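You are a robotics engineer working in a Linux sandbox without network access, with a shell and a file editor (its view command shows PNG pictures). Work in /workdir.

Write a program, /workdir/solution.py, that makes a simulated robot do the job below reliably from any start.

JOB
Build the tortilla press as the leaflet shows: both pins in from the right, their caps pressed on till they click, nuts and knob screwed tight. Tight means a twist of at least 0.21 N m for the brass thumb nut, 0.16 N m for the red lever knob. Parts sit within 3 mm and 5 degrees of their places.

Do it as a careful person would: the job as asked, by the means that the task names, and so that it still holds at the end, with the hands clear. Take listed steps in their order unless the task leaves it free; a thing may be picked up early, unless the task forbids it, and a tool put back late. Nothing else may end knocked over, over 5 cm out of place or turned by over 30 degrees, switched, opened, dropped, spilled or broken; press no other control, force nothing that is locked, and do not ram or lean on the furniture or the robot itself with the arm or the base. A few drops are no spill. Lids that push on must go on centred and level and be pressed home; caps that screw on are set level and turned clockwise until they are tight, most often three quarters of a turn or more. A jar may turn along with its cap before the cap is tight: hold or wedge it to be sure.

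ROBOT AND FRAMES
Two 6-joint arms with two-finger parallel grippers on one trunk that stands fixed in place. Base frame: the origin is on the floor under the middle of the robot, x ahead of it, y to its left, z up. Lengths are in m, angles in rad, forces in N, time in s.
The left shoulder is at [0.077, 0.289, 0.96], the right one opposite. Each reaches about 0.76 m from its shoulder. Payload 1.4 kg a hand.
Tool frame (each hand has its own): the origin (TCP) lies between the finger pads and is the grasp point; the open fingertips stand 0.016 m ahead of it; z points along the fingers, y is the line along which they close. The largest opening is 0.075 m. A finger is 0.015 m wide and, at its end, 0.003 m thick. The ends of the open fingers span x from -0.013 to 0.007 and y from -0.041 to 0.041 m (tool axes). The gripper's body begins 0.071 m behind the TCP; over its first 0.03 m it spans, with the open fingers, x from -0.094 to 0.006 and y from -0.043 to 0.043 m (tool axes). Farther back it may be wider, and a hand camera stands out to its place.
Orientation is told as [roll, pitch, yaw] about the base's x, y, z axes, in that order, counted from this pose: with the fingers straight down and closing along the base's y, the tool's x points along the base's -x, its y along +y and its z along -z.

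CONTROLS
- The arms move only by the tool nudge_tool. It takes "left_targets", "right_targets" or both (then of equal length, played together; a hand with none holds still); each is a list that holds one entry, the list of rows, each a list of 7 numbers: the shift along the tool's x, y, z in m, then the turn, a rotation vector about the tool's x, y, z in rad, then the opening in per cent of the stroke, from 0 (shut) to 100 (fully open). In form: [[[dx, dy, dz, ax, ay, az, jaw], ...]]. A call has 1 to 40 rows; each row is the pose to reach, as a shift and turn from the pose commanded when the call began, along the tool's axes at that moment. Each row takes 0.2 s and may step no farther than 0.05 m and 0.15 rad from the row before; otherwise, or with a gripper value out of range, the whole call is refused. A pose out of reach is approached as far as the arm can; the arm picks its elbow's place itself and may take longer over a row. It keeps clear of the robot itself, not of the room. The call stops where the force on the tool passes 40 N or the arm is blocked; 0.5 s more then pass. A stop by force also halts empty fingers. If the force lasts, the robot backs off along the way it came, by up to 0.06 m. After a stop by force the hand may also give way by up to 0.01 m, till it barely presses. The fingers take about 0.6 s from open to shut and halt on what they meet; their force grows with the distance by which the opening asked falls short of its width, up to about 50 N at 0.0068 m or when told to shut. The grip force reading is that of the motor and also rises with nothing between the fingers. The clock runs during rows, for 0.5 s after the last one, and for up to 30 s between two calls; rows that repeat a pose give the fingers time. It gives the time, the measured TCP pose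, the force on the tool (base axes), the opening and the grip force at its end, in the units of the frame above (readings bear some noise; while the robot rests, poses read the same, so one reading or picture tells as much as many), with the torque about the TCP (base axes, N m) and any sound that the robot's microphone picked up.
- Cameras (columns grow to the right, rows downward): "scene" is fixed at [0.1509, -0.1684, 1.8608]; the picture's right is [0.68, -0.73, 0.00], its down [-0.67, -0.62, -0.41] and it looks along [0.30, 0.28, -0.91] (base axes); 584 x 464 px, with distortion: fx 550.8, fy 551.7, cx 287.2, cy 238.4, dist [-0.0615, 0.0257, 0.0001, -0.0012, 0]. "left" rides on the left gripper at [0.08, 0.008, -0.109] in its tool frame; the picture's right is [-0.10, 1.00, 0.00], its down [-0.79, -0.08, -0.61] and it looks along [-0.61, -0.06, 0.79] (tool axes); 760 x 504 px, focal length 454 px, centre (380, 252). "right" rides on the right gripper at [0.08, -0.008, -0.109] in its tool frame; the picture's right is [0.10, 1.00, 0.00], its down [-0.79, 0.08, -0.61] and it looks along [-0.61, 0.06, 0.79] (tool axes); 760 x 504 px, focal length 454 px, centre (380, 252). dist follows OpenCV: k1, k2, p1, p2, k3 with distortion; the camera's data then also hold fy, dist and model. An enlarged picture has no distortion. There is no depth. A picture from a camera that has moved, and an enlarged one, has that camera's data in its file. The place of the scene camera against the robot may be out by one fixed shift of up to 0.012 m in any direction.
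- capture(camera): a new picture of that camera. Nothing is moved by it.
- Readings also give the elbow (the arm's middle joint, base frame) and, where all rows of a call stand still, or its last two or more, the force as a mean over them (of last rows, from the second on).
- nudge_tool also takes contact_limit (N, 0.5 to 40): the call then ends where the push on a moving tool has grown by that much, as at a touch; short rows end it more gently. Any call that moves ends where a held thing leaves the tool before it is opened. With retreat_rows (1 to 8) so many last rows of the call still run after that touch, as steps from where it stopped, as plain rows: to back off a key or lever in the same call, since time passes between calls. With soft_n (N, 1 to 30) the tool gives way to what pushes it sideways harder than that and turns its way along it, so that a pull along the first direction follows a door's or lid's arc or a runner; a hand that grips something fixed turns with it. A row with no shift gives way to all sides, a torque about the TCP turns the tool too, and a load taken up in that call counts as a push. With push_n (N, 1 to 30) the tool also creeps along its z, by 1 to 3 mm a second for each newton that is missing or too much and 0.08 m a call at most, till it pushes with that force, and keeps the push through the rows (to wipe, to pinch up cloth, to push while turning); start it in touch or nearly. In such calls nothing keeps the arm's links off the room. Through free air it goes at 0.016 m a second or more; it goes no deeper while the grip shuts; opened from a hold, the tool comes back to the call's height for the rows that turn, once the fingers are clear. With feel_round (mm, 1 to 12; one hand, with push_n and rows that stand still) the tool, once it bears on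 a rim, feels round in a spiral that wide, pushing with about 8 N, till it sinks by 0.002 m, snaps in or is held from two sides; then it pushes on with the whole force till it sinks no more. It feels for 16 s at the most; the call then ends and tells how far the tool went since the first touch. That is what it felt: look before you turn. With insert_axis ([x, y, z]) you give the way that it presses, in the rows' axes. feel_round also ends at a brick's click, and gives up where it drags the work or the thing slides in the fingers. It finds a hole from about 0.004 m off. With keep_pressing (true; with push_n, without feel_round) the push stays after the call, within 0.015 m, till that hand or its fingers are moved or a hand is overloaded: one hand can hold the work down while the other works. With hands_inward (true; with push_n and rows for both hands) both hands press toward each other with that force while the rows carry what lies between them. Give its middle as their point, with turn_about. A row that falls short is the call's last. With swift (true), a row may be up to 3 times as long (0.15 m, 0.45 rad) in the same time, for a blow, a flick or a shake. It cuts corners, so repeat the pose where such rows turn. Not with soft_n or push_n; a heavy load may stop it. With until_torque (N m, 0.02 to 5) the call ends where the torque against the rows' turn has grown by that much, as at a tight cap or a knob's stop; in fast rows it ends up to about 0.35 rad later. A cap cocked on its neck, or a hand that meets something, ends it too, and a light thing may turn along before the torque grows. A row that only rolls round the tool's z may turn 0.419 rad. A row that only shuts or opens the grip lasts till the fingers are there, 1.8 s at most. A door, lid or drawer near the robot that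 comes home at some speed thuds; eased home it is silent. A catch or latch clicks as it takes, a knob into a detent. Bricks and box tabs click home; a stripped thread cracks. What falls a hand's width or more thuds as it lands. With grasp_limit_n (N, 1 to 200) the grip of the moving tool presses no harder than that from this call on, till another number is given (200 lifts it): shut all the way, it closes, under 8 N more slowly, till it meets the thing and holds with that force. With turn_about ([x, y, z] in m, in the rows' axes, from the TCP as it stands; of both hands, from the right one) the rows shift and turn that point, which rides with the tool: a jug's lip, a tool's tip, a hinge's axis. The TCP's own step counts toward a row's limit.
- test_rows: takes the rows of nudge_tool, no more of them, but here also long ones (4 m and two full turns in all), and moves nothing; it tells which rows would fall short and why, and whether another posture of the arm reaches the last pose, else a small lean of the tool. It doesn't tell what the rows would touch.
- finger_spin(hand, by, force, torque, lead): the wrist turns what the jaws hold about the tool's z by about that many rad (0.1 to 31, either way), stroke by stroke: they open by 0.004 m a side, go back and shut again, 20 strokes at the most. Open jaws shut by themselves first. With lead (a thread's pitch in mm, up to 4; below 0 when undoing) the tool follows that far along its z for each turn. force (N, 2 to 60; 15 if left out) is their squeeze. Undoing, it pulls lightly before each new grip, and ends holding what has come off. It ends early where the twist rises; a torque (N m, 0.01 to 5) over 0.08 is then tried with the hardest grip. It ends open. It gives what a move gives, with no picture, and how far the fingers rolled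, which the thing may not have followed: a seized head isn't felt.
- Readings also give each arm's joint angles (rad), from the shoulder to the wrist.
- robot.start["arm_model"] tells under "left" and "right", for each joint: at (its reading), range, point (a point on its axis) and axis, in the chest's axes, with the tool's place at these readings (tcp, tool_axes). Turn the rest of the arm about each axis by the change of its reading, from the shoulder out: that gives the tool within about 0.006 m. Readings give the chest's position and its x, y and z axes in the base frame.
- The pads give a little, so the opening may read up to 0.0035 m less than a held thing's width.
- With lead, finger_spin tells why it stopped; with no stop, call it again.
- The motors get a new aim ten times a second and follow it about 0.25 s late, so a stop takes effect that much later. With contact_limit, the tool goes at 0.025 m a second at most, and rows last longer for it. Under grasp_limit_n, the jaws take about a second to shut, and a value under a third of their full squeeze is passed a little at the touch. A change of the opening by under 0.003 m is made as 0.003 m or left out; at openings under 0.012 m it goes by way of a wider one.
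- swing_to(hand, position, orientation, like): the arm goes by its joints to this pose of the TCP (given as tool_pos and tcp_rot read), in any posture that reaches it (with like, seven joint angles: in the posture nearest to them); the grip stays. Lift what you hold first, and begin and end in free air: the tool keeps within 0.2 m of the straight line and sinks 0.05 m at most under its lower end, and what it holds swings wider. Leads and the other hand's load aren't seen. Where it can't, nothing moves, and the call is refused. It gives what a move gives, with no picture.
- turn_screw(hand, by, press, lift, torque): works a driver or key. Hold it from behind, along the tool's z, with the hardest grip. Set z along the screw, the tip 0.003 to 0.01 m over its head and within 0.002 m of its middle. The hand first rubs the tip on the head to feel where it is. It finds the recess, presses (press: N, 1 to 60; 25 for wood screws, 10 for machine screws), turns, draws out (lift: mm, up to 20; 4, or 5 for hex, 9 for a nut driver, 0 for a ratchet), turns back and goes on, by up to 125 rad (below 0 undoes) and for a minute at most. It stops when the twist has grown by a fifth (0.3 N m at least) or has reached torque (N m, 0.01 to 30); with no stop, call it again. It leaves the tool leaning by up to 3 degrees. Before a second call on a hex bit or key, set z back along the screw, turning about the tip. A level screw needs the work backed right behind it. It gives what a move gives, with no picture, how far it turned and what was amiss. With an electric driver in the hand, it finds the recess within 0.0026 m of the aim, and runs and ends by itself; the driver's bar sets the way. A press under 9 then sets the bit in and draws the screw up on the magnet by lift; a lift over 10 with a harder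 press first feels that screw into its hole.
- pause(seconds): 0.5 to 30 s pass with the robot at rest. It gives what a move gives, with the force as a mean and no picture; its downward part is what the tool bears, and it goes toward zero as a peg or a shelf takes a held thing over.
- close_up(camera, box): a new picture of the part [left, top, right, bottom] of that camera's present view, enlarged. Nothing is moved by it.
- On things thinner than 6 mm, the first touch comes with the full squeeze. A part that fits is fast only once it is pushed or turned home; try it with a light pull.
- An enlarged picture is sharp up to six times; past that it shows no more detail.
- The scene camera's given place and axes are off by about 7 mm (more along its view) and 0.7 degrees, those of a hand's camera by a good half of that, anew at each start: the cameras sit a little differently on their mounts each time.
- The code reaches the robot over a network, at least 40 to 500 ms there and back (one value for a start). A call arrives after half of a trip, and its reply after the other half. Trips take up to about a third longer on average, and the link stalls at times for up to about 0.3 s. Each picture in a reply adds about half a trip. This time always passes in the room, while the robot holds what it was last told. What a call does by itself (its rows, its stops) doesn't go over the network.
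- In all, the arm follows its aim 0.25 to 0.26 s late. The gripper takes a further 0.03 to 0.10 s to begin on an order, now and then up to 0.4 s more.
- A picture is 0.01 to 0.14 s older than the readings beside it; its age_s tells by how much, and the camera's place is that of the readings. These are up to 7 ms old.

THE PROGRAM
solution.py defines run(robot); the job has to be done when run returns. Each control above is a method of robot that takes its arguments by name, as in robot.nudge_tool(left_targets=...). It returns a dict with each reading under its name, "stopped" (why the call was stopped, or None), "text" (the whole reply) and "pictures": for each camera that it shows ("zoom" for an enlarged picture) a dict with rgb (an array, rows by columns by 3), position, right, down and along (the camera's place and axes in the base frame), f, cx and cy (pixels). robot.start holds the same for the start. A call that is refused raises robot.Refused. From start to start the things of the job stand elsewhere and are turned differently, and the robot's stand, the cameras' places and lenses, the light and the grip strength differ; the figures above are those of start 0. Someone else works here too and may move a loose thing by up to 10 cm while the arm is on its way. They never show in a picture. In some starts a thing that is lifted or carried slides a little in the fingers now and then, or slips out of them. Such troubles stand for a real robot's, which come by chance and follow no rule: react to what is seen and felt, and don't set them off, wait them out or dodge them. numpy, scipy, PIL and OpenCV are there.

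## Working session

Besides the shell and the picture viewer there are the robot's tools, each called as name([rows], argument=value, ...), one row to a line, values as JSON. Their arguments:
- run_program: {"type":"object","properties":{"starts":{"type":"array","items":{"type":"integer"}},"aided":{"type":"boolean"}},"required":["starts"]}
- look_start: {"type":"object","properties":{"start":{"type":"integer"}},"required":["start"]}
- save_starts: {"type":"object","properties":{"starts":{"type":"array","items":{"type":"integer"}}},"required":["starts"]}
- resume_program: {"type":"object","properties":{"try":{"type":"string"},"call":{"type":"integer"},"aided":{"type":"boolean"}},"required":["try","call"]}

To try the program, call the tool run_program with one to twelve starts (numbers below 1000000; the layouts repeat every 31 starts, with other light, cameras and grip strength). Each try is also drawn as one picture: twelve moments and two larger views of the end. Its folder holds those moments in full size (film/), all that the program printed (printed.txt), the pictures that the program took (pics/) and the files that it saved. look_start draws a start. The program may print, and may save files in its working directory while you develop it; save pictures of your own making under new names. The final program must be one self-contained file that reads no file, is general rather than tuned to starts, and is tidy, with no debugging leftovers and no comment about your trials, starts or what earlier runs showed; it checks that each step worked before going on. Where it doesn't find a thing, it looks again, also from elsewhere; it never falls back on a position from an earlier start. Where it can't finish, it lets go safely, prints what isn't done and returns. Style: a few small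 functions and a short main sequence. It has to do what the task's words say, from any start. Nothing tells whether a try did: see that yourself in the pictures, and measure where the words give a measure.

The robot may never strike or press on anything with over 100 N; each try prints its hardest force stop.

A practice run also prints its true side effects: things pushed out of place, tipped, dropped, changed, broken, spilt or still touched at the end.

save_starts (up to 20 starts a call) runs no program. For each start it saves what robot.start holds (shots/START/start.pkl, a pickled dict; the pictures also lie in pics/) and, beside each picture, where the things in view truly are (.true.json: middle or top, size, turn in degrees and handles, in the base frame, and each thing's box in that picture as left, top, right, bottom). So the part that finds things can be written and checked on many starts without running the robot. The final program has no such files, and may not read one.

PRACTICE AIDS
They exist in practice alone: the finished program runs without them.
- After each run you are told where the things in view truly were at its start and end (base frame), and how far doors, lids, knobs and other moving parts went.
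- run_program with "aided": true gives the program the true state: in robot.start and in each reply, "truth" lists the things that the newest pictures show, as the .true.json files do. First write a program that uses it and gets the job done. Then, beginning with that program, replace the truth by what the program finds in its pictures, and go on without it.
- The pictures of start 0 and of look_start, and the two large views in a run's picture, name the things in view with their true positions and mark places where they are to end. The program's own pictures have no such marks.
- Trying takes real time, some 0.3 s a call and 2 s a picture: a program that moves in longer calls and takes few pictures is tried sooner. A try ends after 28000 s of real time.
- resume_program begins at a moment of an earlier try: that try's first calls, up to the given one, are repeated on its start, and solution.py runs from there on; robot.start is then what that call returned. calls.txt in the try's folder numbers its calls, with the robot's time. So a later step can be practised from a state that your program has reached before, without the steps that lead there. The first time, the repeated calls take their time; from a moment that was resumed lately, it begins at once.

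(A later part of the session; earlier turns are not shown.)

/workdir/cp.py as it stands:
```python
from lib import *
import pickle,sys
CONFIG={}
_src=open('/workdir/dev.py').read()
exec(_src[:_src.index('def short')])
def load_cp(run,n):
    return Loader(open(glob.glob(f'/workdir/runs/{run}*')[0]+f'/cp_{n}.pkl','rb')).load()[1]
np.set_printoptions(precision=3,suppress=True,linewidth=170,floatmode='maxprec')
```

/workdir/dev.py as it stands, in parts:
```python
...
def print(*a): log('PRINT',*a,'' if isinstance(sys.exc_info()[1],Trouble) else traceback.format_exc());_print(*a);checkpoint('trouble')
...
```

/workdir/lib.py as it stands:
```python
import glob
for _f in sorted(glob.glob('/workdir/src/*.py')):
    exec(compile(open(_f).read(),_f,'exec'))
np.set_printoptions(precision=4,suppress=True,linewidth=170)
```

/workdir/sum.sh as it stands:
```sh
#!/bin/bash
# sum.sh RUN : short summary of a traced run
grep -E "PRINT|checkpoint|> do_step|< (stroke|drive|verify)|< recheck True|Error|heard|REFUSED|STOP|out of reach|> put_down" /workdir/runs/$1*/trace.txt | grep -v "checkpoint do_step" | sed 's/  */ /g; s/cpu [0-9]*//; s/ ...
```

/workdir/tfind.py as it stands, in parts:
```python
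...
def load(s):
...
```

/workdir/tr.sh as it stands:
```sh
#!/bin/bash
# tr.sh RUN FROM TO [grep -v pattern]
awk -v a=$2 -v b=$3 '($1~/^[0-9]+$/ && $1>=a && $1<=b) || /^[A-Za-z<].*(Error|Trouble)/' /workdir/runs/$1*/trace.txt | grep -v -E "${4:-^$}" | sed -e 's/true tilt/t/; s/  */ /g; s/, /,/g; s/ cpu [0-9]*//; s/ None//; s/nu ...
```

```bash
cd /workdir; ls runs/030_start63 | grep -v -E "^p[0-9]|^cp_" ; cat /tmp/t7.py; for s in 68 69 70 72 75 76 77; do echo == $s; ./sum.sh 030_start$s | grep -E "^-?[0-9]\.[0-9][0-9] |PRINT|snap" | awk '{ if ($1 ~ /^-?[0-9]\.[0-9][0-9]$/) {s="n=" NF " ..."; for(i=(NF>24?NF-24:1);i<=NF;i++) s=s" "$i; print s} else print }'; done
```

```text
calls.pkl
calls.txt
film
film.png
looks.pkl
pics
printed.txt
solution.py
trace.txt
import sys;sys.path.insert(0,'/workdir')
from cp import *
run,a,b=sys.argv[1],int(sys.argv[2]),int(sys.argv[3])
L=pickle.load(open(f'/workdir/runs/{run}/looks.pkl','rb'));C=pickle.load(open(f'/workdir/runs/{run}/calls.pkl','rb'))
seen=set()
for n,name,k,r in C:
    if a<=n<=b:
        if name in('capture','close_up'):
            l=[l for l in L if l['n']==n]
            if l: print(n,[(t['name'],t['centre']) for t in l[-1]['truth'] if 'pin' in t['name'] or 'base' in t['name']])
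        else: print(n,[s[0] for s in('left','right') if s+'_targets' in k],np.array(r['left_tool_pos'])*1e3,np.array(r['right_tool_pos'])*1e3,r['left_contact_force'],r['right_contact_force'],r['stopped'] or '')
== 68
 341 801.9 . nudge l 2 w16.6 g58.3 F[-2.2, 16.9, 2.9] T[0.11, -0.03, 0.0] heard: snap
n=72 ... 0.04 0.02 0.05 0.00 0.06 0.07 0.03 0.05 0.03 0.04 0.02 0.02 0.06 0.02 0.02 0.03 0.08 0.29 0.37 0.44 0.10 -0.10 0.13 0.20 0.44
n=23 ... 0.05 0.08 0.04 0.05 0.01 0.12 0.02 0.00 -0.04 0.04 0.01 0.10 0.07 0.04 0.06 0.05 0.03 0.05 0.04 0.06 0.02 0.03 0.05
 795 2193.6 PRINT second nut: the fingers have lost the second nut 
n=43 ... 0.04 -0.00 -0.00 0.01 0.06 -0.06 0.05 -0.00 -0.03 -0.03 0.09 0.02 0.04 0.06 0.00 0.09 -0.01 -0.05 0.10 0.07 0.36 0.37 0.47 0.26 0.54
1068 2867.0 . nudge l 2 w16.9 g58.1 F[-1.2, 15.0, 1.9] T[0.04, -0.05, -0.01] heard: snap
n=62 ... 0.01 0.04 0.03 0.05 0.04 0.06 0.07 0.09 0.05 0.06 0.06 0.04 0.01 0.02 0.03 0.08 0.06 0.01 0.03 0.08 0.20 0.22 0.41 0.30 0.44
1301 3616.9 PRINT calls 1301 time 3616.9 Type: None
== 69
 307 686.9 . nudge r 2 w17.7 g55.1 F[-1.1, -15.3, 4.3] T[-0.23, 0.08, -0.06] heard: snap
n=76 ... 0.05 0.03 0.05 0.02 0.02 0.05 0.02 0.05 0.01 0.03 0.05 -0.01 -0.01 0.01 0.08 0.02 0.07 0.22 0.29 0.38 0.03 0.04 -0.01 0.23 0.39
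n=91 ... -0.11 0.03 0.28 0.35 0.37 0.39 0.23 0.22 0.18 0.11 0.08 0.00 0.18 0.18 0.17 0.15 0.14 0.22 0.25 0.25 0.31 0.35 0.34 0.32 0.48
 980 2463.1 PRINT lever: the lever is not home 
1198 2891.3 . nudge r 2 w17.7 g55.2 F[-2.5, -17.7, 0.5] T[-0.18, 0.01, 0.04] heard: snap
n=69 ... 0.06 0.04 0.04 0.02 0.08 0.04 0.07 0.03 0.04 0.06 0.03 0.05 0.06 0.06 0.02 0.04 0.05 0.17 0.15 0.23 0.26 0.26 0.29 0.39 0.49
1483 3682.8 PRINT calls 1483 time 3682.8 Type: None
== 70
 293 553.1 . nudge r 2 w16.7 g55.3 F[-2.1, -18.1, -1.2] T[-0.24, 0.0, 0.11] heard: snap
n=205 ... 0.03 0.04 0.04 0.03 0.06 0.04 0.03 -0.09 0.04 0.11 0.09 0.10 0.16 0.32 0.31 0.31 0.25 0.36 0.31 0.28 0.36 0.34 0.34 0.35 0.43
n=88 ... 0.00 0.07 0.07 0.06 0.09 0.06 -0.00 -0.01 -0.04 0.03 0.03 -0.02 0.03 0.08 0.07 0.14 0.18 0.11 0.11 -0.08 0.27 0.25 0.38 0.40 0.58
1875 4315.3 . nudge r 2 w16.9 g55.5 F[-8.7, -30.2, 4.7] T[-0.18, -0.02, -0.05] heard: snap
n=30 ... 0.02 0.01 0.01 0.08 -0.03 0.06 0.02 0.05 0.01 0.06 0.06 0.07 0.03 0.06 0.04 0.07 0.06 0.02 0.05 0.10 0.26 0.29 0.25 0.34 0.33
2043 4761.4 PRINT calls 2043 time 4761.4 Type: None
== 72
 279 606.3 . nudge l 2 w16.3 g59.7 F[1.7, 15.1, -0.5] T[0.16, 0.02, -0.08] heard: snap
 307 682.9 PRINT block: the block is not where it was 
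n=73 ... 0.05 -0.02 0.03 0.03 0.02 0.06 0.01 0.04 0.05 0.02 0.06 0.04 0.05 0.09 0.15 0.25 0.27 0.29 0.36 0.41 -0.06 -0.06 0.26 0.38 0.47
n=62 ... 0.02 0.03 0.03 0.05 0.04 0.04 0.04 0.05 0.03 0.04 -0.03 0.04 0.04 0.03 0.03 0.06 0.04 0.05 0.14 0.15 0.23 0.27 0.37 0.54 0.47
 849 2297.1 PRINT lever: the lever is not home 
1037 2721.2 . nudge l 2 w16.3 g59.5 F[0.3, 19.0, 0.0] T[0.44, 0.01, -0.02] heard: snap
n=58 ... 0.08 0.04 0.08 0.00 0.04 0.03 -0.01 0.07 0.01 0.05 0.05 0.06 0.10 0.06 0.04 0.05 0.01 0.03 0.12 0.21 0.24 0.26 0.48 0.30 0.89
1291 3491.9 PRINT calls 1291 time 3491.9 Type: None
== 75
 334 835.0 . nudge l 2 w16.7 g52.0 F[-2.0, 10.4, -1.1] T[0.13, 0.0, -0.07] heard: snap
n=94 ... 0.03 0.03 0.03 0.07 0.06 0.07 0.02 0.05 0.02 0.06 0.14 0.30 0.36 0.39 0.35 0.37 0.35 0.30 0.24 0.14 0.01 0.01 0.08 0.28 0.46
n=12 ... 0.04 0.06 0.06 -0.04 0.03 0.04 0.05 0.01 0.08 -0.02 0.03 0.06
 812 2353.3 PRINT second nut: the fingers have lost the second nut 
n=38 ... 0.05 0.06 0.04 -0.03 0.05 0.04 0.05 0.07 0.04 0.01 0.04 0.05 -0.01 0.02 0.09 0.02 0.07 0.06 0.03 0.06 0.00 -0.04 0.01 -0.04 0.04
 888 2633.0 PRINT second nut: the fingers have lost the second nut 
n=35 ... 0.02 0.03 -0.00 0.05 0.19 0.17 0.15 0.12 0.03 0.18 0.24 0.34 0.37 0.41 0.21 0.27 0.24 0.16 0.12 0.33 0.00 -0.03 0.04 0.27 0.39
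1016 3008.7 PRINT lever: the lever is not home 
1086 3184.3 PRINT lever: the lever is not home 
1310 3721.6 . nudge r 2 w17.8 g52.4 F[-0.3, -16.8, -2.4] T[-0.15, 0.08, 0.07] heard: snap
n=62 ... 0.05 0.08 0.05 0.05 0.08 0.05 0.01 0.07 0.00 0.02 0.04 0.03 0.06 0.03 0.06 0.05 0.05 0.07 0.22 0.20 0.29 0.27 0.26 0.38 0.50
1555 4596.6 PRINT calls 1555 time 4596.6 Type: None
== 76
 275 631.6 . nudge l 2 w16.6 g57.1 F[-0.2, 20.3, -0.7] T[0.13, 0.03, -0.11] heard: snap
n=89 ... 0.05 0.04 0.02 0.03 -0.01 -0.04 -0.04 0.01 0.06 0.03 0.20 -0.05 -0.12 0.18 0.26 0.36 0.41 0.32 0.13 0.06 -0.04 -0.14 0.14 0.34 0.40
n=60 ... -0.04 0.04 0.05 0.02 -0.03 0.02 -0.07 -0.03 -0.02 0.01 0.05 0.02 0.06 0.01 0.02 0.04 0.03 0.02 0.04 0.05 0.18 0.23 0.36 0.46 0.47
 864 2424.1 PRINT short pin: no free way for the left arm 
1021 2795.0 . nudge l 2 w16.6 g57.3 F[-1.3, 13.3, -2.6] T[0.33, 0.0, -0.03] heard: snap
n=61 ... 0.05 0.01 0.06 0.03 0.04 0.04 0.02 0.04 0.05 0.04 0.00 0.01 0.04 0.05 0.05 0.03 0.04 0.04 0.10 0.22 0.20 0.26 0.26 0.41 0.56
1259 3595.0 PRINT calls 1259 time 3595.0 Type: None
== 77
 291 607.8 . nudge l 2 w16.4 g57.1 F[-4.4, 19.2, 0.3] T[0.2, -0.08, -0.06] heard: snap
n=83 ... 0.03 -0.01 -0.02 0.02 0.00 0.05 0.02 0.03 0.06 0.14 0.02 0.00 0.10 -0.07 0.36 0.44 0.24 0.24 0.20 0.15 0.04 -0.06 0.20 0.26 0.43
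n=81 ... 0.04 0.03 0.03 0.02 0.08 0.03 -0.01 0.00 0.04 0.05 0.10 -0.02 -0.03 0.10 0.38 0.42 0.18 0.08 0.28 0.17 -0.07 -0.16 0.12 0.27 0.41
1090 2829.3 . nudge l 2 w16.8 g57.8 F[1.1, 13.6, 0.2] T[0.23, 0.03, -0.04] heard: snap
n=60 ... 0.06 0.07 0.04 0.04 0.06 0.03 0.04 0.08 0.04 0.05 0.06 0.05 0.03 0.04 0.03 0.07 0.03 0.06 0.06 0.19 0.23 0.28 0.28 0.52 0.46
1343 3634.9 PRINT calls 1343 time 3634.9 Type: None
```

```bash
cd /workdir; cat src/d_parts.py; W=190 ./tr.sh 030_start63 296 356 'track|Fit'
```

```text
# ---------------------------------------------------------------- the parts
# Sizes in mm. Each part goes into its place along its own -z; on the press, x points to the hinge, y to the left.

class Kind:
    def __init__(self, shape, paint, mass=0., sites=(), rests=(np.eye(4),), falls=(), entry=0, lead=(0, 0, 0),
                 turns=1, two_ways=False, torque=0.):
        """A site is a point to grip, the axis to close along, the width there and an extra cost. Rests are the ways in
        which the part lies, falls those that it may take when dropped. The entry is how far from its place it first
        meets its mate, and the lead where. It looks the same in so many turns about z."""
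        self.shape, self.paint, self.mass, self.rests, self.falls = shape, paint, mass, rests, falls
        self.entry, self.lead, self.is_round = entry * MM, np.array(lead) * MM, turns == ROUND
        self.two_ways, self.torque = two_ways, torque
        self.likes = spin(Z, np.arange(turns) * 2 * np.pi / turns)
        cloud = RANDOM.uniform(shape.corners.min(0), shape.corners.max(0), (6000, 3))
        inside = cloud[shape.distance(cloud) < 0]
        self.centre = inside.mean(0) * [not self.is_round, not self.is_round, 1]
        self.core = inside[shape.distance(inside) < -.0015][:40]
        self.grasps = [grasp for site in sites for grasp in grasps_at(self, *site)]


class Grasp:
    def __init__(self, tool, width, cost):
        self.tool, self.width, self.cost = tool, width, cost
        self.opening = min(width + .016, .075)


def grasps_at(kind, point, axis, width, cost=0):
    """Tool poses in the part's frame, for each lean of the fingers and each depth of their bite."""
    site = frame(np.array(point) * MM, axis, np.cross(axis, X) if axis[2] else Z)
    patch = place(site, list(product(np.linspace(-.012, .012, 9) * (not kind.is_round), [0], np.linspace(-.012, .012, 25))))
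    patch = patch[kind.shape.distance(patch + axis * (width / 2 - 2) * MM) < 0]
    leans = [*range(15, 150, 15), *[37, 52, 67] * (kind.torque > 0)] if kind.is_round else range(-60, 75, 15)
    for lean, flip, bite in product(leans, (0, np.pi), (0, 4, 7, 11, 15)):
        tool = site @ spin(Y, lean * DEG) @ spin(Z, flip) @ DOWN @ pose((bite * MM - TIP) * Z)
        x, _, z = place(inv(tool), patch).T
        touch = np.mean((z < TIP - MM) & (x < .0055) & (x > .9 * (z - TIP) - .0045))
        hand = np.concatenate([place(T, shape.skin) for shape, T in hand_solids(tool, (width + 8) * MM)])
        if touch > .12 and kind.shape.distance(hand).min() > .0015:
            yield Grasp(tool, width * MM, cost + .12 / touch + 1.5 * np.exp(-bite / 4) + 4 * norm(site[:2, 3] - kind.centre[:2]))


def lying(height, tilt=90, axis=Y):
    return pose([0, 0, height * MM], axis * tilt * DEG)


def pin(length, mass, site):
    shape = Shape(rods=[(2, (0, 0, 0), 15.8, 9.3, .6), (2, (0, 0, -length), (4, length + 1), (2.3, 3.9, 3.9), 0)], fault=.7)
    return Kind(shape, STEEL, mass, [site], [lying(9.3, 90 - 5.4 / length / DEG)],
                entry=length, lead=(0, 0, -length), turns=ROUND, two_ways=True)


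ROUND = 24
DARK, LIGHT, STEEL, RED, BRASS = (.55, .42), (.47, .8), (.1, .12), (1.35, .18), (.35, 1.4)
BASE = Kind(Shape(
    [((-132, -85, 0), (111.8, 85, 30.3), 2), ((107.4, -63, 29), (114.9, 63, 41.8), .5),
     ((83.2, 62, 29), (114.9, 85, 54), .5), ((83.2, -85, 29), (114.9, -62, 54), .5)],
    [(2, (-110, 68 * s, 29), 34.5, 3.9, 0) for s in BOTH],
    rings=[(1, (95, y * s, 42.1), 4.6, out * s) for s in BOTH for y, out in ((85, 1), (62, -1))]
    + [(2, (-110, 68 * s, 64.2), 3, 1) for s in BOTH] + [(2, (0, 0, 30.3), 70, 1)]), DARK)
PLATE = Kind(Shape(
    [((-79.5, -80, 0), (80.1, 80, 22), 1.5), ((-75.1, -20, 19), (65.4, 20, 39.8), 1.5),
     ((77, -61.1, 2.7), (88, 61.1, 20.7), .3)],
    [(1, (95, -61.1, 12.1), 122.2, 11.5, .3)] + [(2, (x, 0, 39), 12.2, 3.85, 0) for x in (12.1, 40.1)],
    rings=[(1, (95, 61.1 * s, 12.1), 4.4, s) for s in BOTH] + [(2, (x, 0, 52.2), 2.8, 1) for x in (12.1, 40.1)]),
    DARK, .45, [((8, 0, 31), Y, 40), ((26.1, 0, 47), X, 35.7, 5)], entry=23, lead=(95, 0, 0))
BLOCK = Kind(Shape([((-27, -18, 0), (27, 18, 21.7), .5)], rings=[(2, (14 * s, 0, 21.7), 4.7, 1) for s in BOTH]),
             LIGHT, .03, [((0, 0, 11), Y, 36), ((0, 0, 11), X, 54)], falls=[lying(18, 90, X), lying(27)],
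             entry=12.4, turns=2)
FORK = Kind(Shape(
    [((-20, -85, 0), (20, 85, 12), .5), ((4.7, -17, 11), (17.8, 17, 61.8), .5),
     ((-17.8, 15.8, 11), (17.8, 30, 93.2), .5), ((-17.8, -30, 11), (17.8, -15.8, 93.2), .5)],
    rings=[(1, (0, y * s, 75.5), 4.6, out * s) for s in BOTH for y, out in ((30, 1), (15.8, -1))]
    + [(2, (0, 68 * s, 12), 4.7, 1) for s in BOTH]),
    LIGHT, .12, [((0, 0, 80), Y, 60)] + [((0, 23 * s, 80), X, 35.6) for s in BOTH],
    falls=[lying(20, 91.5 * s) for s in BOTH], entry=34, two_ways=True)
LEVER = Kind(Shape(
    [((7.8, -14.8, -12.1), (249.6, 14.8, 12.1), 1.5)],
    [(1, (0, -14.8, 0), 29.6, 12.9, .3), (2, (228.7, 0, 11), 14.5, 3.9, 0)],
    rings=[(1, (0, 14.8 * s, 0), 4.5, s) for s in BOTH] + [(2, (228.7, 0, 26.2), 3, 1)]),
    DARK, .12, [((x, 0, 0), Y, 29.6) for x in (120, 85, 155)] + [((85, 0, 0), s * Z, 24.2) for s in BOTH],
    [lying(12.5, 0)], [lying(14.8, 90 * s, X) for s in BOTH], entry=31, two_ways=True)
LONG_PIN, SHORT_PIN = pin(184.7, .1, ((0, 0, -60), Y, 7.8)), pin(74.5, .06, ((0, 0, 8), Y, 18.6))
CAP = Kind(Shape(rods=[(2, (0, 0, 0), (19.1, 22.1), (9, 9, 5.9), 0)], rings=[(2, (0, 0, 0), 4.2, -1)]),
           RED, .005, [((0, 0, 11), Y, 18)], [lying(9), np.eye(4)], entry=12, turns=ROUND, two_ways=True)
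NUT = Kind(Shape(rods=[(2, (0, 0, 0), 9, 8.9, .3), (2, (0, 0, 8), 12.2, 13.8, .3)],
                 rings=[(2, (0, 0, 20.2), 4.2, 1), (2, (0, 0, 0), 4.2, -1)], fault=.3),
           BRASS, .05, [((0, 0, 14), Y, 27.4)], [np.eye(4), lying(13.4), lying(20.2, 180)], entry=22, turns=ROUND, torque=.21)
KNOB = Kind(Shape(rods=[(2, (0, 0, 0), 17, 10, .3), (2, (0, 0, 15), (6, 20, 26), (10, 17, 17, 11), 0)],
                  rings=[(2, (0, 0, 0), 4.2, -1)]),
            RED, .03, [((0, 0, 27), Y, 34)], [lying(18.8, 95), np.eye(4)], entry=14, turns=ROUND, torque=.16)

KNOB_STEM = RANDOM.permutation(rod_corners(2, (0, 0, 2), 6, 7)) * MM
KNOB.core[::2] = KNOB_STEM[:20]
HEAD_GRASPS = SHORT_PIN.grasps
CRADLES = {kind: Shape(rods=[(2, (0, 0, z - 5), 10, 9, 0) for z in at])
           for kind, at in ((LONG_PIN, (-12, -160)), (SHORT_PIN, (-12, -55)), (CAP, (10,)))}
 296 658.4 . r 2 w16.8 g53.9 F[-0.2,-1.2,-0.2] T[0.04,-0.02,0.03] 
 297 659.6 . l 2 w17.7 g53.8 F[1.1,0.0,0.4] T[0.03,0.02,-0.02] 
 298 660.9 . r 2 w16.8 g54.5 F[-1.4,-1.6,-0.2] T[-0.01,-0.02,0.02] 
 299 662.1 . l 2 w17.7 g53.6 F[-2.4,0.1,1.1] T[0.02,-0.01,-0.03] 
 300 663.4 . r 2 w16.8 g54.0 F[-0.5,-1.1,0.0] T[0.02,0.03,-0.03] 
 301 664.6 . l 2 w17.7 g54.2 F[-0.6,0.9,-0.7] T[0.0,-0.01,-0.05] 
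 302 665.9 . r 2 w16.8 g54.4 F[-0.5,-1.4,0.4] T[0.04,-0.01,-0.02] 
 303 667.2 . r 2 w16.8 g53.9 F[1.7,0.1,2.0] T[0.01,0.05,0.02] 
 304 668.5 . l 2 w17.7 g54.2 F[-1.0,-1.2,-0.6] T[0.02,0.02,-0.11] 
 304 668.5 < drive True offset [ 0.1 0.2 -2.4] turn [-0.1 0.5 0.7]
 305 668.5 see r base n273 sh0.70 m0.41 [ 0.5 -1.2 -0.3] [-0.1 -0.2 0.2] err[ 2.7 3.0 -0.7] t 0 yaw 89.0
 305 668.5 see r plate n325 sh0.72 m0.55 [-0.2 -0.5 -0.2] [-0.0 -0.0 -0.0] err[ 3.0 2.9 -0.7] t 0 yaw 89.0
 305 668.5 see r first cap n27 sh0.76 m0.55 [-0.1 0.1 -0.0] [0.0 0.2 0.0] err[4.5 1.9 1.4] t 91 yaw -177.0
 305 668.5 < peck offset [ 0.2 0.5 -2.0] turn [0.0 0.5 0.7]
 306 670.7 . l 2 w17.7 g54.0 F[-0.4,1.3,-2.0] T[0.01,0.01,-0.01] 
 307 672.1 . r 2 w16.8 g53.9 F[-0.6,-3.1,0.1] T[0.03,0.01,0.03] 
 308 673.4 . l 2 w17.7 g54.0 F[0.6,3.9,-1.5] T[0.1,0.01,-0.01] 
 309 674.6 . r 2 w16.8 g54.0 F[-2.2,-8.6,2.8] T[0.11,-0.03,0.06] 
 310 675.9 . l 2 w17.7 g53.8 F[-0.8,4.7,-2.8] T[0.2,0.01,-0.03] 
 311 677.2 . r 2 w16.8 g53.9 F[1.2,-6.8,4.6] T[0.06,0.08,0.08] 
 312 678.5 . l 2 w17.7 g54.0 F[-0.7,7.3,-2.1] T[0.16,-0.01,-0.07] 
 313 679.8 . r 2 w16.8 g53.9 F[-0.8,-12.6,1.3] T[0.04,-0.04,0.13] 
 314 681.2 . l 2 w17.7 g53.9 F[0.6,12.5,-1.7] T[0.1,-0.02,-0.13] 
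 315 682.4 . r 2 w16.8 g54.1 F[-4.0,-14.2,0.1] T[0.04,-0.11,0.18] 
 316 683.8 . l 2 w17.7 g54.0 F[-1.8,12.9,-2.1] T[0.21,-0.01,-0.06] 
 317 685.0 . r 2 w16.8 g54.2 F[-3.3,-18.6,1.0] T[0.06,-0.08,0.25] 
 318 686.3 . l 2 w17.7 g53.8 F[-1.7,15.8,-5.2] T[0.15,-0.06,-0.05] 
 319 687.5 . r 2 w16.8 g54.5 F[-2.3,-19.1,0.6] T[-0.02,-0.05,0.25] 
 320 688.8 . l 2 w17.7 g54.3 F[0.5,17.7,-3.8] T[0.2,-0.03,-0.08] 
 321 690.1 . r 2 w16.8 g54.1 F[-3.2,-22.7,0.4] T[0.04,-0.07,0.27] 
 322 691.6 . l 2 w17.7 g54.2 F[-1.1,19.8,-5.4] T[0.22,-0.02,-0.07] 
 323 692.8 . r 2 w16.8 g53.9 F[-3.4,-26.0,0.2] T[0.06,-0.07,0.32] 
 324 694.1 . l 2 w17.7 g54.0 F[-1.4,24.1,-6.3] T[0.2,-0.06,-0.02] 
 325 695.4 . r 2 w16.8 g54.4 F[-1.6,-27.0,-0.5] T[0.0,-0.01,0.28] 
 326 696.6 . l 2 w17.7 g53.7 F[-0.6,24.8,-0.8] T[0.4,0.0,-0.14] 
 327 698.0 . r 2 w16.8 g53.7 F[0.0,-2.4,-0.1] T[-0.02,0.03,-0.05] STOP stopped in row 2 (right hand): the arm was blocked (hand on something outside); the commanded pose is now the measured 
 327 698.0 < snap TROUBLE the right arm was stopped
 327 698.0 < press_cap TROUBLE the right arm was stopped
 327 698.0 < fit_cap TROUBLE the right arm was stopped
 327 698.0 PRINT first cap: the right arm was stopped 
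 327 698.0 == checkpoint trouble
 327 698.0 > free_hands seat of first cap
 327 698.0 > let_go left long pin
 328 699.3 . l 2 w17.7 g53.9 F[-0.8,1.8,0.3] T[0.03,-0.02,0.06] stops so far: 1
 329 701.0 . l 4 w34.8 g0.1 F[-0.74,-0.02,-0.04] T[0.05,-0.03,0.02] stops so far: 1
 330 702.9 . l 5 w34.8 g0.1 F[0.1,0.6,-0.6] T[0.03,0.0,0.02] stops so far: 1
 330 702.9 > set_aside right
 330 702.9 > park left
 331 705.5 . swing l w34.8 g0.1 F[0.9,0.5,-0.7] T[-0.04,0.01,0.0] stops so far: 1
 332 712.8 . l 32 w34.8 g0.0 F[-0.08,-0.53,-0.61] T[-0.02,0.01,0.0] stops so far: 1
 332 712.8 > put_down station(right)
 332 712.8 > carry station(right)
 333 712.8 see r base n238 sh0.69 m0.42 [ 4.0 8.5 -7.8] [ 1.2 -0.7 -0.2] err[ 2.7 2.0 -0.7] t 0 yaw 89.0
 333 712.8 see r plate n277 sh0.65 m0.53 [ 0.7 -1.2 -2.4] [-0.1 -0.5 -0.0] err[ 4.5 3.7 -0.8] t 0 yaw 89.0
 333 712.8 see r first cap n27 sh0.75 m0.50 [-0.0 0.0 -0.0] [ 0.1 0.3 -0.0] err[ 4.8 -0.9 3.7] t 91 yaw -176.0
 334 715.0 . swing r w16.8 g53.9 F[0.9,-0.2,-0.3] T[0.03,-0.02,0.01] stops so far: 1
 335 718.6 . r 14 w16.8 g53.7 F[-1.38,-1.44,-0.1] T[0.01,0.01,0.0] stops so far: 1
 335 718.6 < carry
 336 718.6 see r base n450 sh0.74 m0.70 [-0.2 -0.7 1.3] [-0.2 0.2 -0.0] err[ 3.3 2.9 -0.8] t 0 yaw 89.0
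 336 718.6 see r plate n507 sh0.71 m0.62 [0.8 0.8 0.5] [ 0.1 -0.1 -0.2] err[ 4.3 3.7 -0.8] t 0 yaw 89.0
 336 718.6 see r first cap n25 sh0.79 m0.77 [ 0.8 -0.2 -0.8] [-0.1 -0.9 0.0] err[4.6 3.3 0.6] t 90 yaw 149.0
 337 720.7 . r 2 w16.8 g53.7 F[-0.1,-0.3,0.4] T[-0.01,0.01,-0.03] stops so far: 1
 338 721.9 . r 2 w16.8 g53.6 F[1.1,0.4,0.1] T[0.01,-0.02,-0.01] stops so far: 1
 339 723.2 . r 2 w16.8 g54.0 F[-1.4,-0.5,-0.9] T[0.0,-0.02,-0.02] stops so far: 1
 339 723.2 settled 1.3
 340 724.8 . r 3 w16.8 g53.9 F[-0.2,-0.1,2.4] T[0.0,0.02,-0.01] stops so far: 1
 341 726.1 . r 2 w16.8 g53.6 F[-3.3,-0.4,6.2] T[-0.02,0.07,0.02] stops so far: 1
 341 726.1 > let_go right
 342 727.4 . r 2 w16.8 g53.9 F[-1.1,-0.5,0.8] T[0.06,-0.01,0.0] stops so far: 1
 343 729.0 . r 4 w33.8 g0.1 F[-0.29,-1.11,0.98] T[0.01,0.03,0.01] stops so far: 1
 344 731.0 . r 5 w33.8 g0.1 F[1.1,1.6,-0.3] T[-0.01,-0.02,-0.01] stops so far: 1
 344 731.0 < free_hands offset [ -4.5 64.3 -51.0] turn [ 27.8 -10.8 15.9]
 344 731.0 > locate base
 344 731.0 > inspect base
 344 731.0 > park right
 345 738.5 . r 33 w33.8 g0.0 F[0.02,-0.2,-0.02] T[-0.01,-0.01,0.01] stops so far: 1
 346 744.1 . l 20 w34.8 g0.0 F[0.8,0.36,0.37] T[-0.03,0.0,0.04] stops so far: 1
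 347 744.1 see l base n577 sh0.78 m0.64 [ 1.4 1.0 -0.7] [-0.1 -0.2 -0.3] err[ 2.1 1.9 -0.8] t 0 yaw 89.0
 347 744.1 > park right
 348 751.4 . l 24 w34.8 g0.0 F[-1.1,1.3,0.11] T[0.0,-0.03,0.01] stops so far: 1
 349 751.4 see l base n661 sh0.75 m0.57 [-1.8 -0.5 0.3] [-0.1 0.1 0.1] err[ 2.9 1.9 -0.8] t 0 yaw 89.0
 349 751.4 < inspect True
 349 751.4 > locate first cap
 349 751.4 > inspect first cap
 349 751.4 > park right
 350 760.2 . l 34 w34.8 g0.1 F[-0.72,0.43,-0.4] T[0.01,0.0,0.04] stops so far: 1
 351 760.2 see l base n121 sh0.79 m0.65 [0.5 0.1 0.3] [ 0.0 -0.1 0.1] err[ 2.5 1.8 -0.7] t 0 yaw 89.0
 351 760.2 > recheck left first cap
 351 760.2 < recheck False
 351 760.2 see l first cap n103 sh0.77 m0.69 [ 0.6 -3.1 0.5] [-1.4 -2.3 -0.0] err[3.6 1.8 0.3] t 88 yaw 146.0
 351 760.2 > park right
 352 770.2 . l 35 w34.8 g0.1 F[0.12,0.23,-0.32] T[-0.02,0.05,0.01] stops so far: 1
 353 770.2 see l base n537 sh0.75 m0.61 [-0.4 1.8 1.2] [ 0.3 -0.0 -0.1] err[ 3.0 1.3 -0.6] t 0 yaw 89.0
 353 770.2 > recheck left first cap
 353 770.2 < recheck False
 353 770.2 see l first cap n57 sh0.78 m0.62 [-0.4 0.0 -0.2] [0.3 0.0 0.0] err[3.6 1.7 0.8] t 88 yaw 146.0
 353 770.2 < inspect True
 353 770.2 > fit_cap seat of first cap
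 353 770.2 > press_cap seat of first cap seat of long pin
 353 770.2 > make_room long pin []
 353 770.2 < make_room TROUBLE no grasp brings the long pin to its place
 353 770.2 < press_cap TROUBLE no grasp brings the long pin to its place
 353 770.2 < fit_cap TROUBLE no grasp brings the long pin to its place
 353 770.2 PRINT first cap: no grasp brings the long pin to its place 
 353 770.2 == checkpoint trouble
 353 770.2 > free_hands seat of first cap
 353 770.2 < free_hands offset [ 9.7 61.8 -53.0] turn [ 25.2 -15.2 3.4]
 353 770.2 > locate base
 353 770.2 > inspect base
 353 770.2 > park right
 354 781.0 . l 28 w34.8 g0.1 F[0.56,-0.6,0.08] T[-0.02,0.0,-0.01] stops so far: 1
 355 781.0 see l base n665 sh0.77 m0.64 [ 0.0 0.3 -0.1] [0.2 0.1 0.2] err[ 2.5 1.4 -0.6] t 0 yaw 89.0
 355 781.0 > park right
 356 787.8 . l 22 w34.8 g0.1 F[-0.12,1.31,0.08] T[-0.03,-0.02,0.01] stops so far: 1
```

```bash
cd /workdir; cat dev.py; cat cp.py; grep -h -o "heard: .*" runs/030_start*/trace.txt | cut -c1-40 | sort | uniq -c; cat runs/030_start62/printed.txt | tail -5; tail -3 runs/030_start62/calls.txt
```

```text
# ======== development tracing (never in the final file)
import pickle,time,os,sys,json,traceback,io
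np.set_printoptions(precision=1,suppress=True,linewidth=200,floatmode='fixed')
NAMES={'press base':['base'],'pressing plate':['plate'],'pressure block':['block'],'lever fork':['fork'],'press lever':['lever'],'long pin':['long pin'],'short pin':['short pin'],'red pin cap':['first cap','second cap'],'brass thumb nut':['first nut','second nut'],'red lever knob':['knob']}
class Dev: n=0;t=0;depth=0;cell=None;looks=[];out=None;truth={};calls=[];robot=None
def log(*a):
    Dev.out.write(f"{Dev.n:4d} {Dev.t:6.1f} "+' '*Dev.depth+' '.join(str(x) for x in a)+'\n');Dev.out.flush()
def things_of(t,T):
    if isinstance(t,dict):
        if 'name' in t: T.append(t)
        else:
            for v in t.values(): things_of(v,T)
    elif isinstance(t,list):
        for v in t: things_of(v,T)
    return T
class Spy:
    def __init__(s,robot): s.robot=robot;s.start=robot.start;s.Refused=robot.Refused
    def __getattr__(s,name):
        if name.startswith('__'): raise AttributeError(name)
        def call(**k):
            if Dev.t>CONFIG.get('cap',5200): raise KeyboardInterrupt
            try: r=getattr(s.robot,name)(**k)
            except s.robot.Refused as e: Dev.n+=1;log('REFUSED',name,e);raise
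            Dev.n+=1;Dev.t=r.get('time',Dev.t);Dev.truth=things_of(r.get('truth'),[]) or Dev.truth
            Dev.calls.append((Dev.n,name,k,{a:b for a,b in r.items() if a not in('pictures','truth')}))
            if name in('capture','close_up'):
                Dev.pic=(Dev.n,r['pictures'][k['camera'] if name=='capture' else 'zoom']);Dev.saved=False
            else:
                side=k.get('hand') or [a for a in('left','right') if a+'_targets' in k][0] if name!='pause' else 'left'
                rows=len(k[side+'_targets'][0]) if side+'_targets' in k else ''
                extra=[l for l in r['text'].splitlines() if not l.startswith(('time','left_','right_','chest','left joints','right joints'))]
                log('.',name[:5],side[0],rows,{a:b for a,b in k.items() if a not in('left_targets','right_targets','hand','position','like','orientation')} or '',
                    f"w{r[side+'_grip_width']*1e3:.1f} g{r[side+'_gripper_force']} F{r.get(side+'_mean force',r[side+'_contact_force'])} T{r[side+'_wrist_torque']}",'STOP '+str(r['stopped']) if r['stopped'] else '',*extra)
            return r
        return call
def truth_error(part):
    ts=[t for t in Dev.truth if part.name in NAMES.get(t['name'],())]
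    if not ts or not part.known: return ''
    t=min(ts,key=lambda t:norm(part.middle-t['centre']))
    return f"err{(part.middle-t['centre'])*1e3} true tilt {t['tilt']} yaw {t['yaw']}"
def statics():
    out={}
    for k,v in globals().items():
        if isinstance(v,(Kind,Shape)): out[k]=v
        if isinstance(v,Kind): out[k+'.shape']=v.shape
        if isinstance(v,dict) and k.isupper():
            for i,x in enumerate(v.values()):
                if isinstance(x,Shape): out[f'{k}.{i}']=x
    out.update({k:globals()[k] for k in('Cell','Arm','Thing','Belief','Grasp','Seat')})
    return out
class Saver(pickle.Pickler):
    def persistent_id(s,o):
        if isinstance(o,Spy): return 'robot'
        if isinstance(o,(Kind,Shape,type)): return next((k for k,v in statics().items() if v is o),None)
class Loader(pickle.Unpickler):
    def persistent_load(s,k): return Dev.robot if k=='robot' else statics()[k]
def checkpoint(tag):
    if not Dev.cell: return
    for arm in Dev.cell.arms: arm.reply={k:v for k,v in arm.reply.items() if k not in('pictures','truth')}
    with open(f'cp_{Dev.n}.pkl','wb') as f: Saver(f).dump((Dev.n,Dev.cell))
    log('== checkpoint',tag)
def short(x):
    if isinstance(x,Thing): return x.name
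    if isinstance(x,Arm): return x.side
    if isinstance(x,Seat): return 'seat of '+x.part.name
    if isinstance(x,(bool,np.bool_,int,str)) or x is None: return str(x)
    if isinstance(x,float): return f'{x:.4g}'
    if isinstance(x,Station): return f'station({x.arm.side})'
    if isinstance(x,(list,tuple)) and len(x)<5: return '['+','.join(short(y) for y in x)+']'
    return ''
def traced(name,cp=False):
    f=globals()[name]
    def g(*a,**k):
        if cp and Dev.cell: checkpoint(name)
        log('>',name,*[short(x) for x in a if short(x)]);Dev.depth+=1;t0=time.process_time()
        try: r=f(*a,**k)
        except Trouble as e: Dev.depth-=1;log('<',name,'TROUBLE',e);raise
        Dev.depth-=1
        seat=next((x for x in a if isinstance(x,Seat)),None)
        note=f'offset {seat.offset()*1e3} turn {twist(inv(seat.pose())@seat.part.pose)[3:]/DEG}' if seat and seat.part.known else ''
        if r is not None or note or time.process_time()-t0>3: log('<',name,short(r),note,f'cpu {time.process_time()-t0:.0f}')
        return r
    globals()[name]=g
for _n in 'fetch insert regrasp survey hunt search search_press snap inspect plan_fetch take_hold pick_up carry let_go put_down make_room watch press_together align drive park way_round press_cap screw_down verify recover tighten'.split():
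    if _n in globals(): traced(_n)
for _n in 'recheck place_part fit_pin fit_cap screw_on peck stroke set_aside free_hands locate'.split(): traced(_n)
traced('do_step',True);STEPS=[(*s[:4],globals()[s[4].__name__ if 0 else n]) for s,n in zip(STEPS,[s[4].__name__ for s in STEPS])]
_print=print
def print(*a): log('PRINT',*a,'' if isinstance(sys.exc_info()[1],Trouble) else traceback.format_exc());_print(*a);checkpoint('trouble')
_track=track
def track(cell,arm,picture,thing,shape=None):
    before=inv(arm.camera.pose)@thing.pose
    fit=_track(cell,arm,picture,thing,shape)
    if not Dev.saved:
        Dev.saved=True;cv2.imwrite(f'p{Dev.pic[0]}.jpg',picture.rgb[...,::-1],[1,95])
    if thing.kind:
        Dev.looks.append(dict(n=Dev.pic[0],f=picture.f,c=picture.centre,camera=arm.camera.pose,name=thing.name,pose=thing.pose,fit=fit.pose,good=fit.good,tool=arm.pose,width=arm.width,all={p.name:p.pose for p in cell.parts.values() if p.known},truth=Dev.truth))
        if not fit.hidden: log('see' if fit.good else 'NOT',arm.side[0],thing.name,f'n{len(fit.edges.at)} sh{fit.share:.2f} m{fit.merit:.2f}',fit.change[:3]*1e3,fit.change[3:]/DEG,truth_error(thing))
    return fit
_settle=Arm.settle
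def settle(self,T,within,point=(0,0,.01)):
    _settle(self,T,within,point);log(f'settled {self.miss(T,point)*1e3:.1f}')
Arm.settle=settle
_Cell=Cell.__init__
def init(self,robot):
    _Cell(self,robot);Dev.cell=self
    if CONFIG.get('cp'):
        Dev.n,cell=Loader(open('/workdir/runs/'+CONFIG['cp'],'rb')).load()
        self.__dict__.update(cell.__dict__);self.arms[0].partner,self.arms[1].partner=self.arms[::-1]
        for a in self.arms: a.__dict__.setdefault('clicks',.5)
Cell.__init__=init
_run=run
def run(robot):
    global survey
    Dev.out=open('trace.txt','w');Dev.robot=Spy(robot)
    if CONFIG.get('cp'): survey=lambda cell:None
    if CONFIG.get('steps'): del STEPS[CONFIG['steps']:]
    try: (globals().get('experiment') or _run)(Dev.robot)
    except (Exception,KeyboardInterrupt): log(traceback.format_exc());print(traceback.format_exc()[-600:])
    checkpoint('end');pickle.dump(Dev.looks,open('looks.pkl','wb'));pickle.dump(Dev.calls,open('calls.pkl','wb'))
    print('calls',Dev.n,'time',Dev.t,'cpu',round(time.process_time()))
from lib import *
import pickle,sys
CONFIG={}
_src=open('/workdir/dev.py').read()
exec(_src[:_src.index('def short')])
def load_cp(run,n):
    return Loader(open(glob.glob(f'/workdir/runs/{run}*')[0]+f'/cp_{n}.pkl','rb')).load()[1]
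np.set_printoptions(precision=3,suppress=True,linewidth=170,floatmode='maxprec')
     22 heard: snap
second nut: the fingers have lost the second nut
second nut: the fingers have lost the second nut
calls 1431 time 3611.6 cpu 294
1429 3604.7 s nudge_tool
1430 3604.8 s capture
1431 3611.6 s nudge_tool
```

```bash
cd /workdir; cat > endpose.py <<'E'
import sys,pickle,glob,numpy as np
np.set_printoptions(precision=1,suppress=True,linewidth=200,floatmode='fixed')
for run in sys.argv[1:]:
    L=pickle.load(open(glob.glob(f'/workdir/runs/{run}*')[0]+'/looks.pkl','rb'))
    last={}
    for l in L[-60:]:
        names=[t['name'] for t in l['truth']]
        for n in set(names):
            ts=[t for t in l['truth'] if t['name']==n]
            if len(ts)>=len(last.get(n,[])): last[n]=ts
    b=last['press base'][0];a=np.radians(b['yaw']+90);R=np.array([[np.cos(a),-np.sin(a),0],[np.sin(a),np.cos(a),0],[0,0,1]])
    out=[]
    for n in ['pressing plate','pressure block','lever fork','press lever','long pin','short pin','red pin cap','brass thumb nut','red lever knob']:
        for t in sorted(last.get(n,[]),key=lambda t:(round(t['centre'][2],2),((np.array(t['centre'])-b['centre'])@R)[1])):
            p=(np.array(t['centre'])-b['centre'])@R*1e3
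            out.append(f"{n.split()[-1][:3]} {p[0]:.0f},{p[1]:.0f},{p[2]:.0f}"+(f" y{(t['yaw']-b['yaw']+90)%180-90:.0f}t{t['tilt']}" if n.split()[-1] in('plate','block','fork','lever') else ''))
    print(run[4:],' | '.join(out))
E
python endpose.py 030_start{62,64,65,67,68,69,70,72,75,76,77}; python - <<'E'
import pickle
L=pickle.load(open('/workdir/runs/030_start62/looks.pkl','rb'))
for t in L[-1]['truth']: print(t)
E
```

```text
start62 pla 22,-1,24 y0t0 | blo 35,-0,49 y-3t0 | for -102,1,45 y0t0 | lev 16,4,80 y1t0 | pin 103,-1,9 | pin -103,0,72 | cap 103,98,9 | cap -103,44,72 | nut -102,-67,20 | nut -101,68,20 | kno 125,7,107
start64 pla 22,0,24 y0t0 | blo 35,1,49 y0t0 | for -102,0,45 y0t0 | lev 18,-1,80 y0t0 | pin 103,-2,9 | pin -101,-2,72 | cap 103,97,9 | cap -102,41,72 | nut -102,-67,20 | nut -101,69,20 | kno 127,-1,107
start65 pla 22,1,24 y0t0 | blo 35,0,49 y1t0 | for -101,1,45 y0t0 | lev 16,0,80 y-1t0 | pin 103,-1,9 | pin -102,-1,72 | cap 104,97,9 | cap -102,42,72 | nut -102,-67,20 | nut -101,68,20 | kno 126,-2,107
start67 pla 21,0,24 y0t0 | blo 34,-0,49 y-1t0 | for -102,-0,45 y0t0 | lev 16,-3,80 y-1t0 | pin 103,-3,9 | pin -103,-2,72 | cap 103,96,9 | cap -103,42,72 | nut -101,-69,20 | nut -102,68,20 | kno 125,-4,107
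start68 pla 23,0,24 y0t0 | blo 36,-0,49 y-1t0 | for -102,-2,45 y1t0 | lev 18,0,80 y1t0 | pin 104,-1,9 | pin -101,-3,72 | cap 103,98,9 | cap -102,41,72 | nut -101,-69,20 | nut -102,67,20 | kno 127,3,107
start69 pla 22,0,24 y1t0 | blo 36,1,49 y-2t0 | for -102,-1,45 y1t0 | lev 16,1,80 y2t0 | pin 104,-0,9 | pin -103,-4,72 | cap 103,99,9 | cap -103,40,72 | nut -101,-69,20 | nut -102,67,20 | kno 125,5,107
start70 pla 22,-2,24 y0t0 | blo 35,-1,49 y-1t0 | for -101,-1,45 y0t0 | lev 18,-2,80 y-1t0 | pin 104,-2,9 | pin -101,-2,72 | cap 104,97,9 | cap -100,41,72 | nut -102,-68,20 | nut -101,68,20 | kno 127,-5,107
start72 pla 21,0,24 y0t0 | blo 35,1,49 y-3t0 | for -102,1,45 y0t0 | lev 15,-2,80 y-1t0 | pin 103,-2,9 | pin -103,-1,72 | cap 103,97,9 | cap -103,43,72 | nut -101,-68,20 | nut -102,69,20 | kno 125,-3,107
start75 pla 22,1,24 y0t0 | blo 35,0,49 y0t0 | for -101,-1,45 y0t0 | lev 17,2,80 y1t0 | pin 104,-1,9 | pin -102,-4,72 | cap 104,98,9 | cap -101,40,72 | nut -102,-68,20 | nut -101,69,20 | kno 126,4,107
start76 pla 21,0,24 y0t0 | blo 34,-0,49 y0t0 | for -102,-1,45 y0t0 | lev 16,-1,80 y0t0 | pin 103,-2,9 | pin -102,-3,72 | cap 103,97,9 | cap -103,41,72 | nut -101,-69,20 | nut -103,68,20 | kno 126,1,107
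start77 pla 23,-1,24 y0t0 | blo 36,-1,49 y-3t0 | for -102,1,45 y-1t0 | lev 16,-1,80 y0t0 | pin 104,-2,9 | pin -102,0,72 | cap 105,97,9 | nut -101,-68,20 | kno 125,-1,107
{'name': 'press base', 'centre': [0.538, 0.134, 0.772], 'size': [0.17, 0.247, 0.064], 'yaw': -91.0, 'tilt': 0, 'foot_top_z': [0.74, 0.804]}
{'name': 'pressing plate', 'centre': [0.56, 0.133, 0.796], 'size': [0.16, 0.186, 0.052], 'yaw': -91.0, 'tilt': 0, 'foot_top_z': [0.77, 0.822]}
{'name': 'pressure block', 'centre': [0.573, 0.133, 0.821], 'size': [0.036, 0.054, 0.022], 'yaw': -94.0, 'tilt': 0, 'foot_top_z': [0.81, 0.832]}
{'name': 'lever fork', 'centre': [0.436, 0.137, 0.817], 'size': [0.17, 0.04, 0.093], 'yaw': -91.0, 'tilt': 0, 'foot_top_z': [0.77, 0.863]}
{'name': 'press lever', 'centre': [0.554, 0.138, 0.852], 'size': [0.03, 0.263, 0.04], 'yaw': -90.0, 'tilt': 0, 'foot_top_z': [0.832, 0.872]}
{'name': 'long pin', 'centre': [0.641, 0.131, 0.781], 'size': [0.019, 0.019, 0.201], 'yaw': 179.0, 'tilt': 90, 'foot_top_z': [0.768, 0.795]}
{'name': 'short pin', 'centre': [0.435, 0.136, 0.844], 'size': [0.019, 0.019, 0.091], 'yaw': 179.0, 'tilt': 90, 'foot_top_z': [0.831, 0.858]}
{'name': 'red pin cap', 'centre': [0.643, 0.23, 0.781], 'size': [0.018, 0.018, 0.022], 'yaw': 179.0, 'tilt': 90, 'foot_top_z': [0.769, 0.794]}
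{'name': 'red pin cap', 'centre': [0.436, 0.18, 0.844], 'size': [0.018, 0.018, 0.022], 'yaw': 179.0, 'tilt': 90, 'foot_top_z': [0.832, 0.857]}
{'name': 'brass thumb nut', 'centre': [0.435, 0.069, 0.792], 'size': [0.028, 0.028, 0.02], 'yaw': 17.0, 'tilt': 0, 'foot_top_z': [0.782, 0.802]}
{'name': 'brass thumb nut', 'centre': [0.438, 0.204, 0.792], 'size': [0.028, 0.028, 0.02], 'yaw': 81.0, 'tilt': 0, 'foot_top_z': [0.782, 0.802]}
{'name': 'red lever knob', 'centre': [0.663, 0.139, 0.879], 'size': [0.034, 0.034, 0.043], 'yaw': -121.0, 'tilt': 0, 'foot_top_z': [0.858, 0.901]}
{'name': 'press leaflet', 'centre': [0.859, 0.22, 0.873], 'size': [0.42, 0.193, 0.265], 'yaw': -85.0, 'tilt': 0, 'foot_top_z': [0.74, 1.005]}
{'name': 'blue prep board', 'centre': [0.55, 0.4, 0.744], 'size': [0.28, 0.31, 0.008], 'yaw': -90.0, 'tilt': 0, 'foot_top_z': [0.74, 0.748]}
{'name': 'black prep board', 'centre': [0.547, -0.135, 0.752], 'size': [0.26, 0.31, 0.023], 'yaw': -92.0, 'tilt': 0, 'foot_top_z': [0.74, 0.763]}
```

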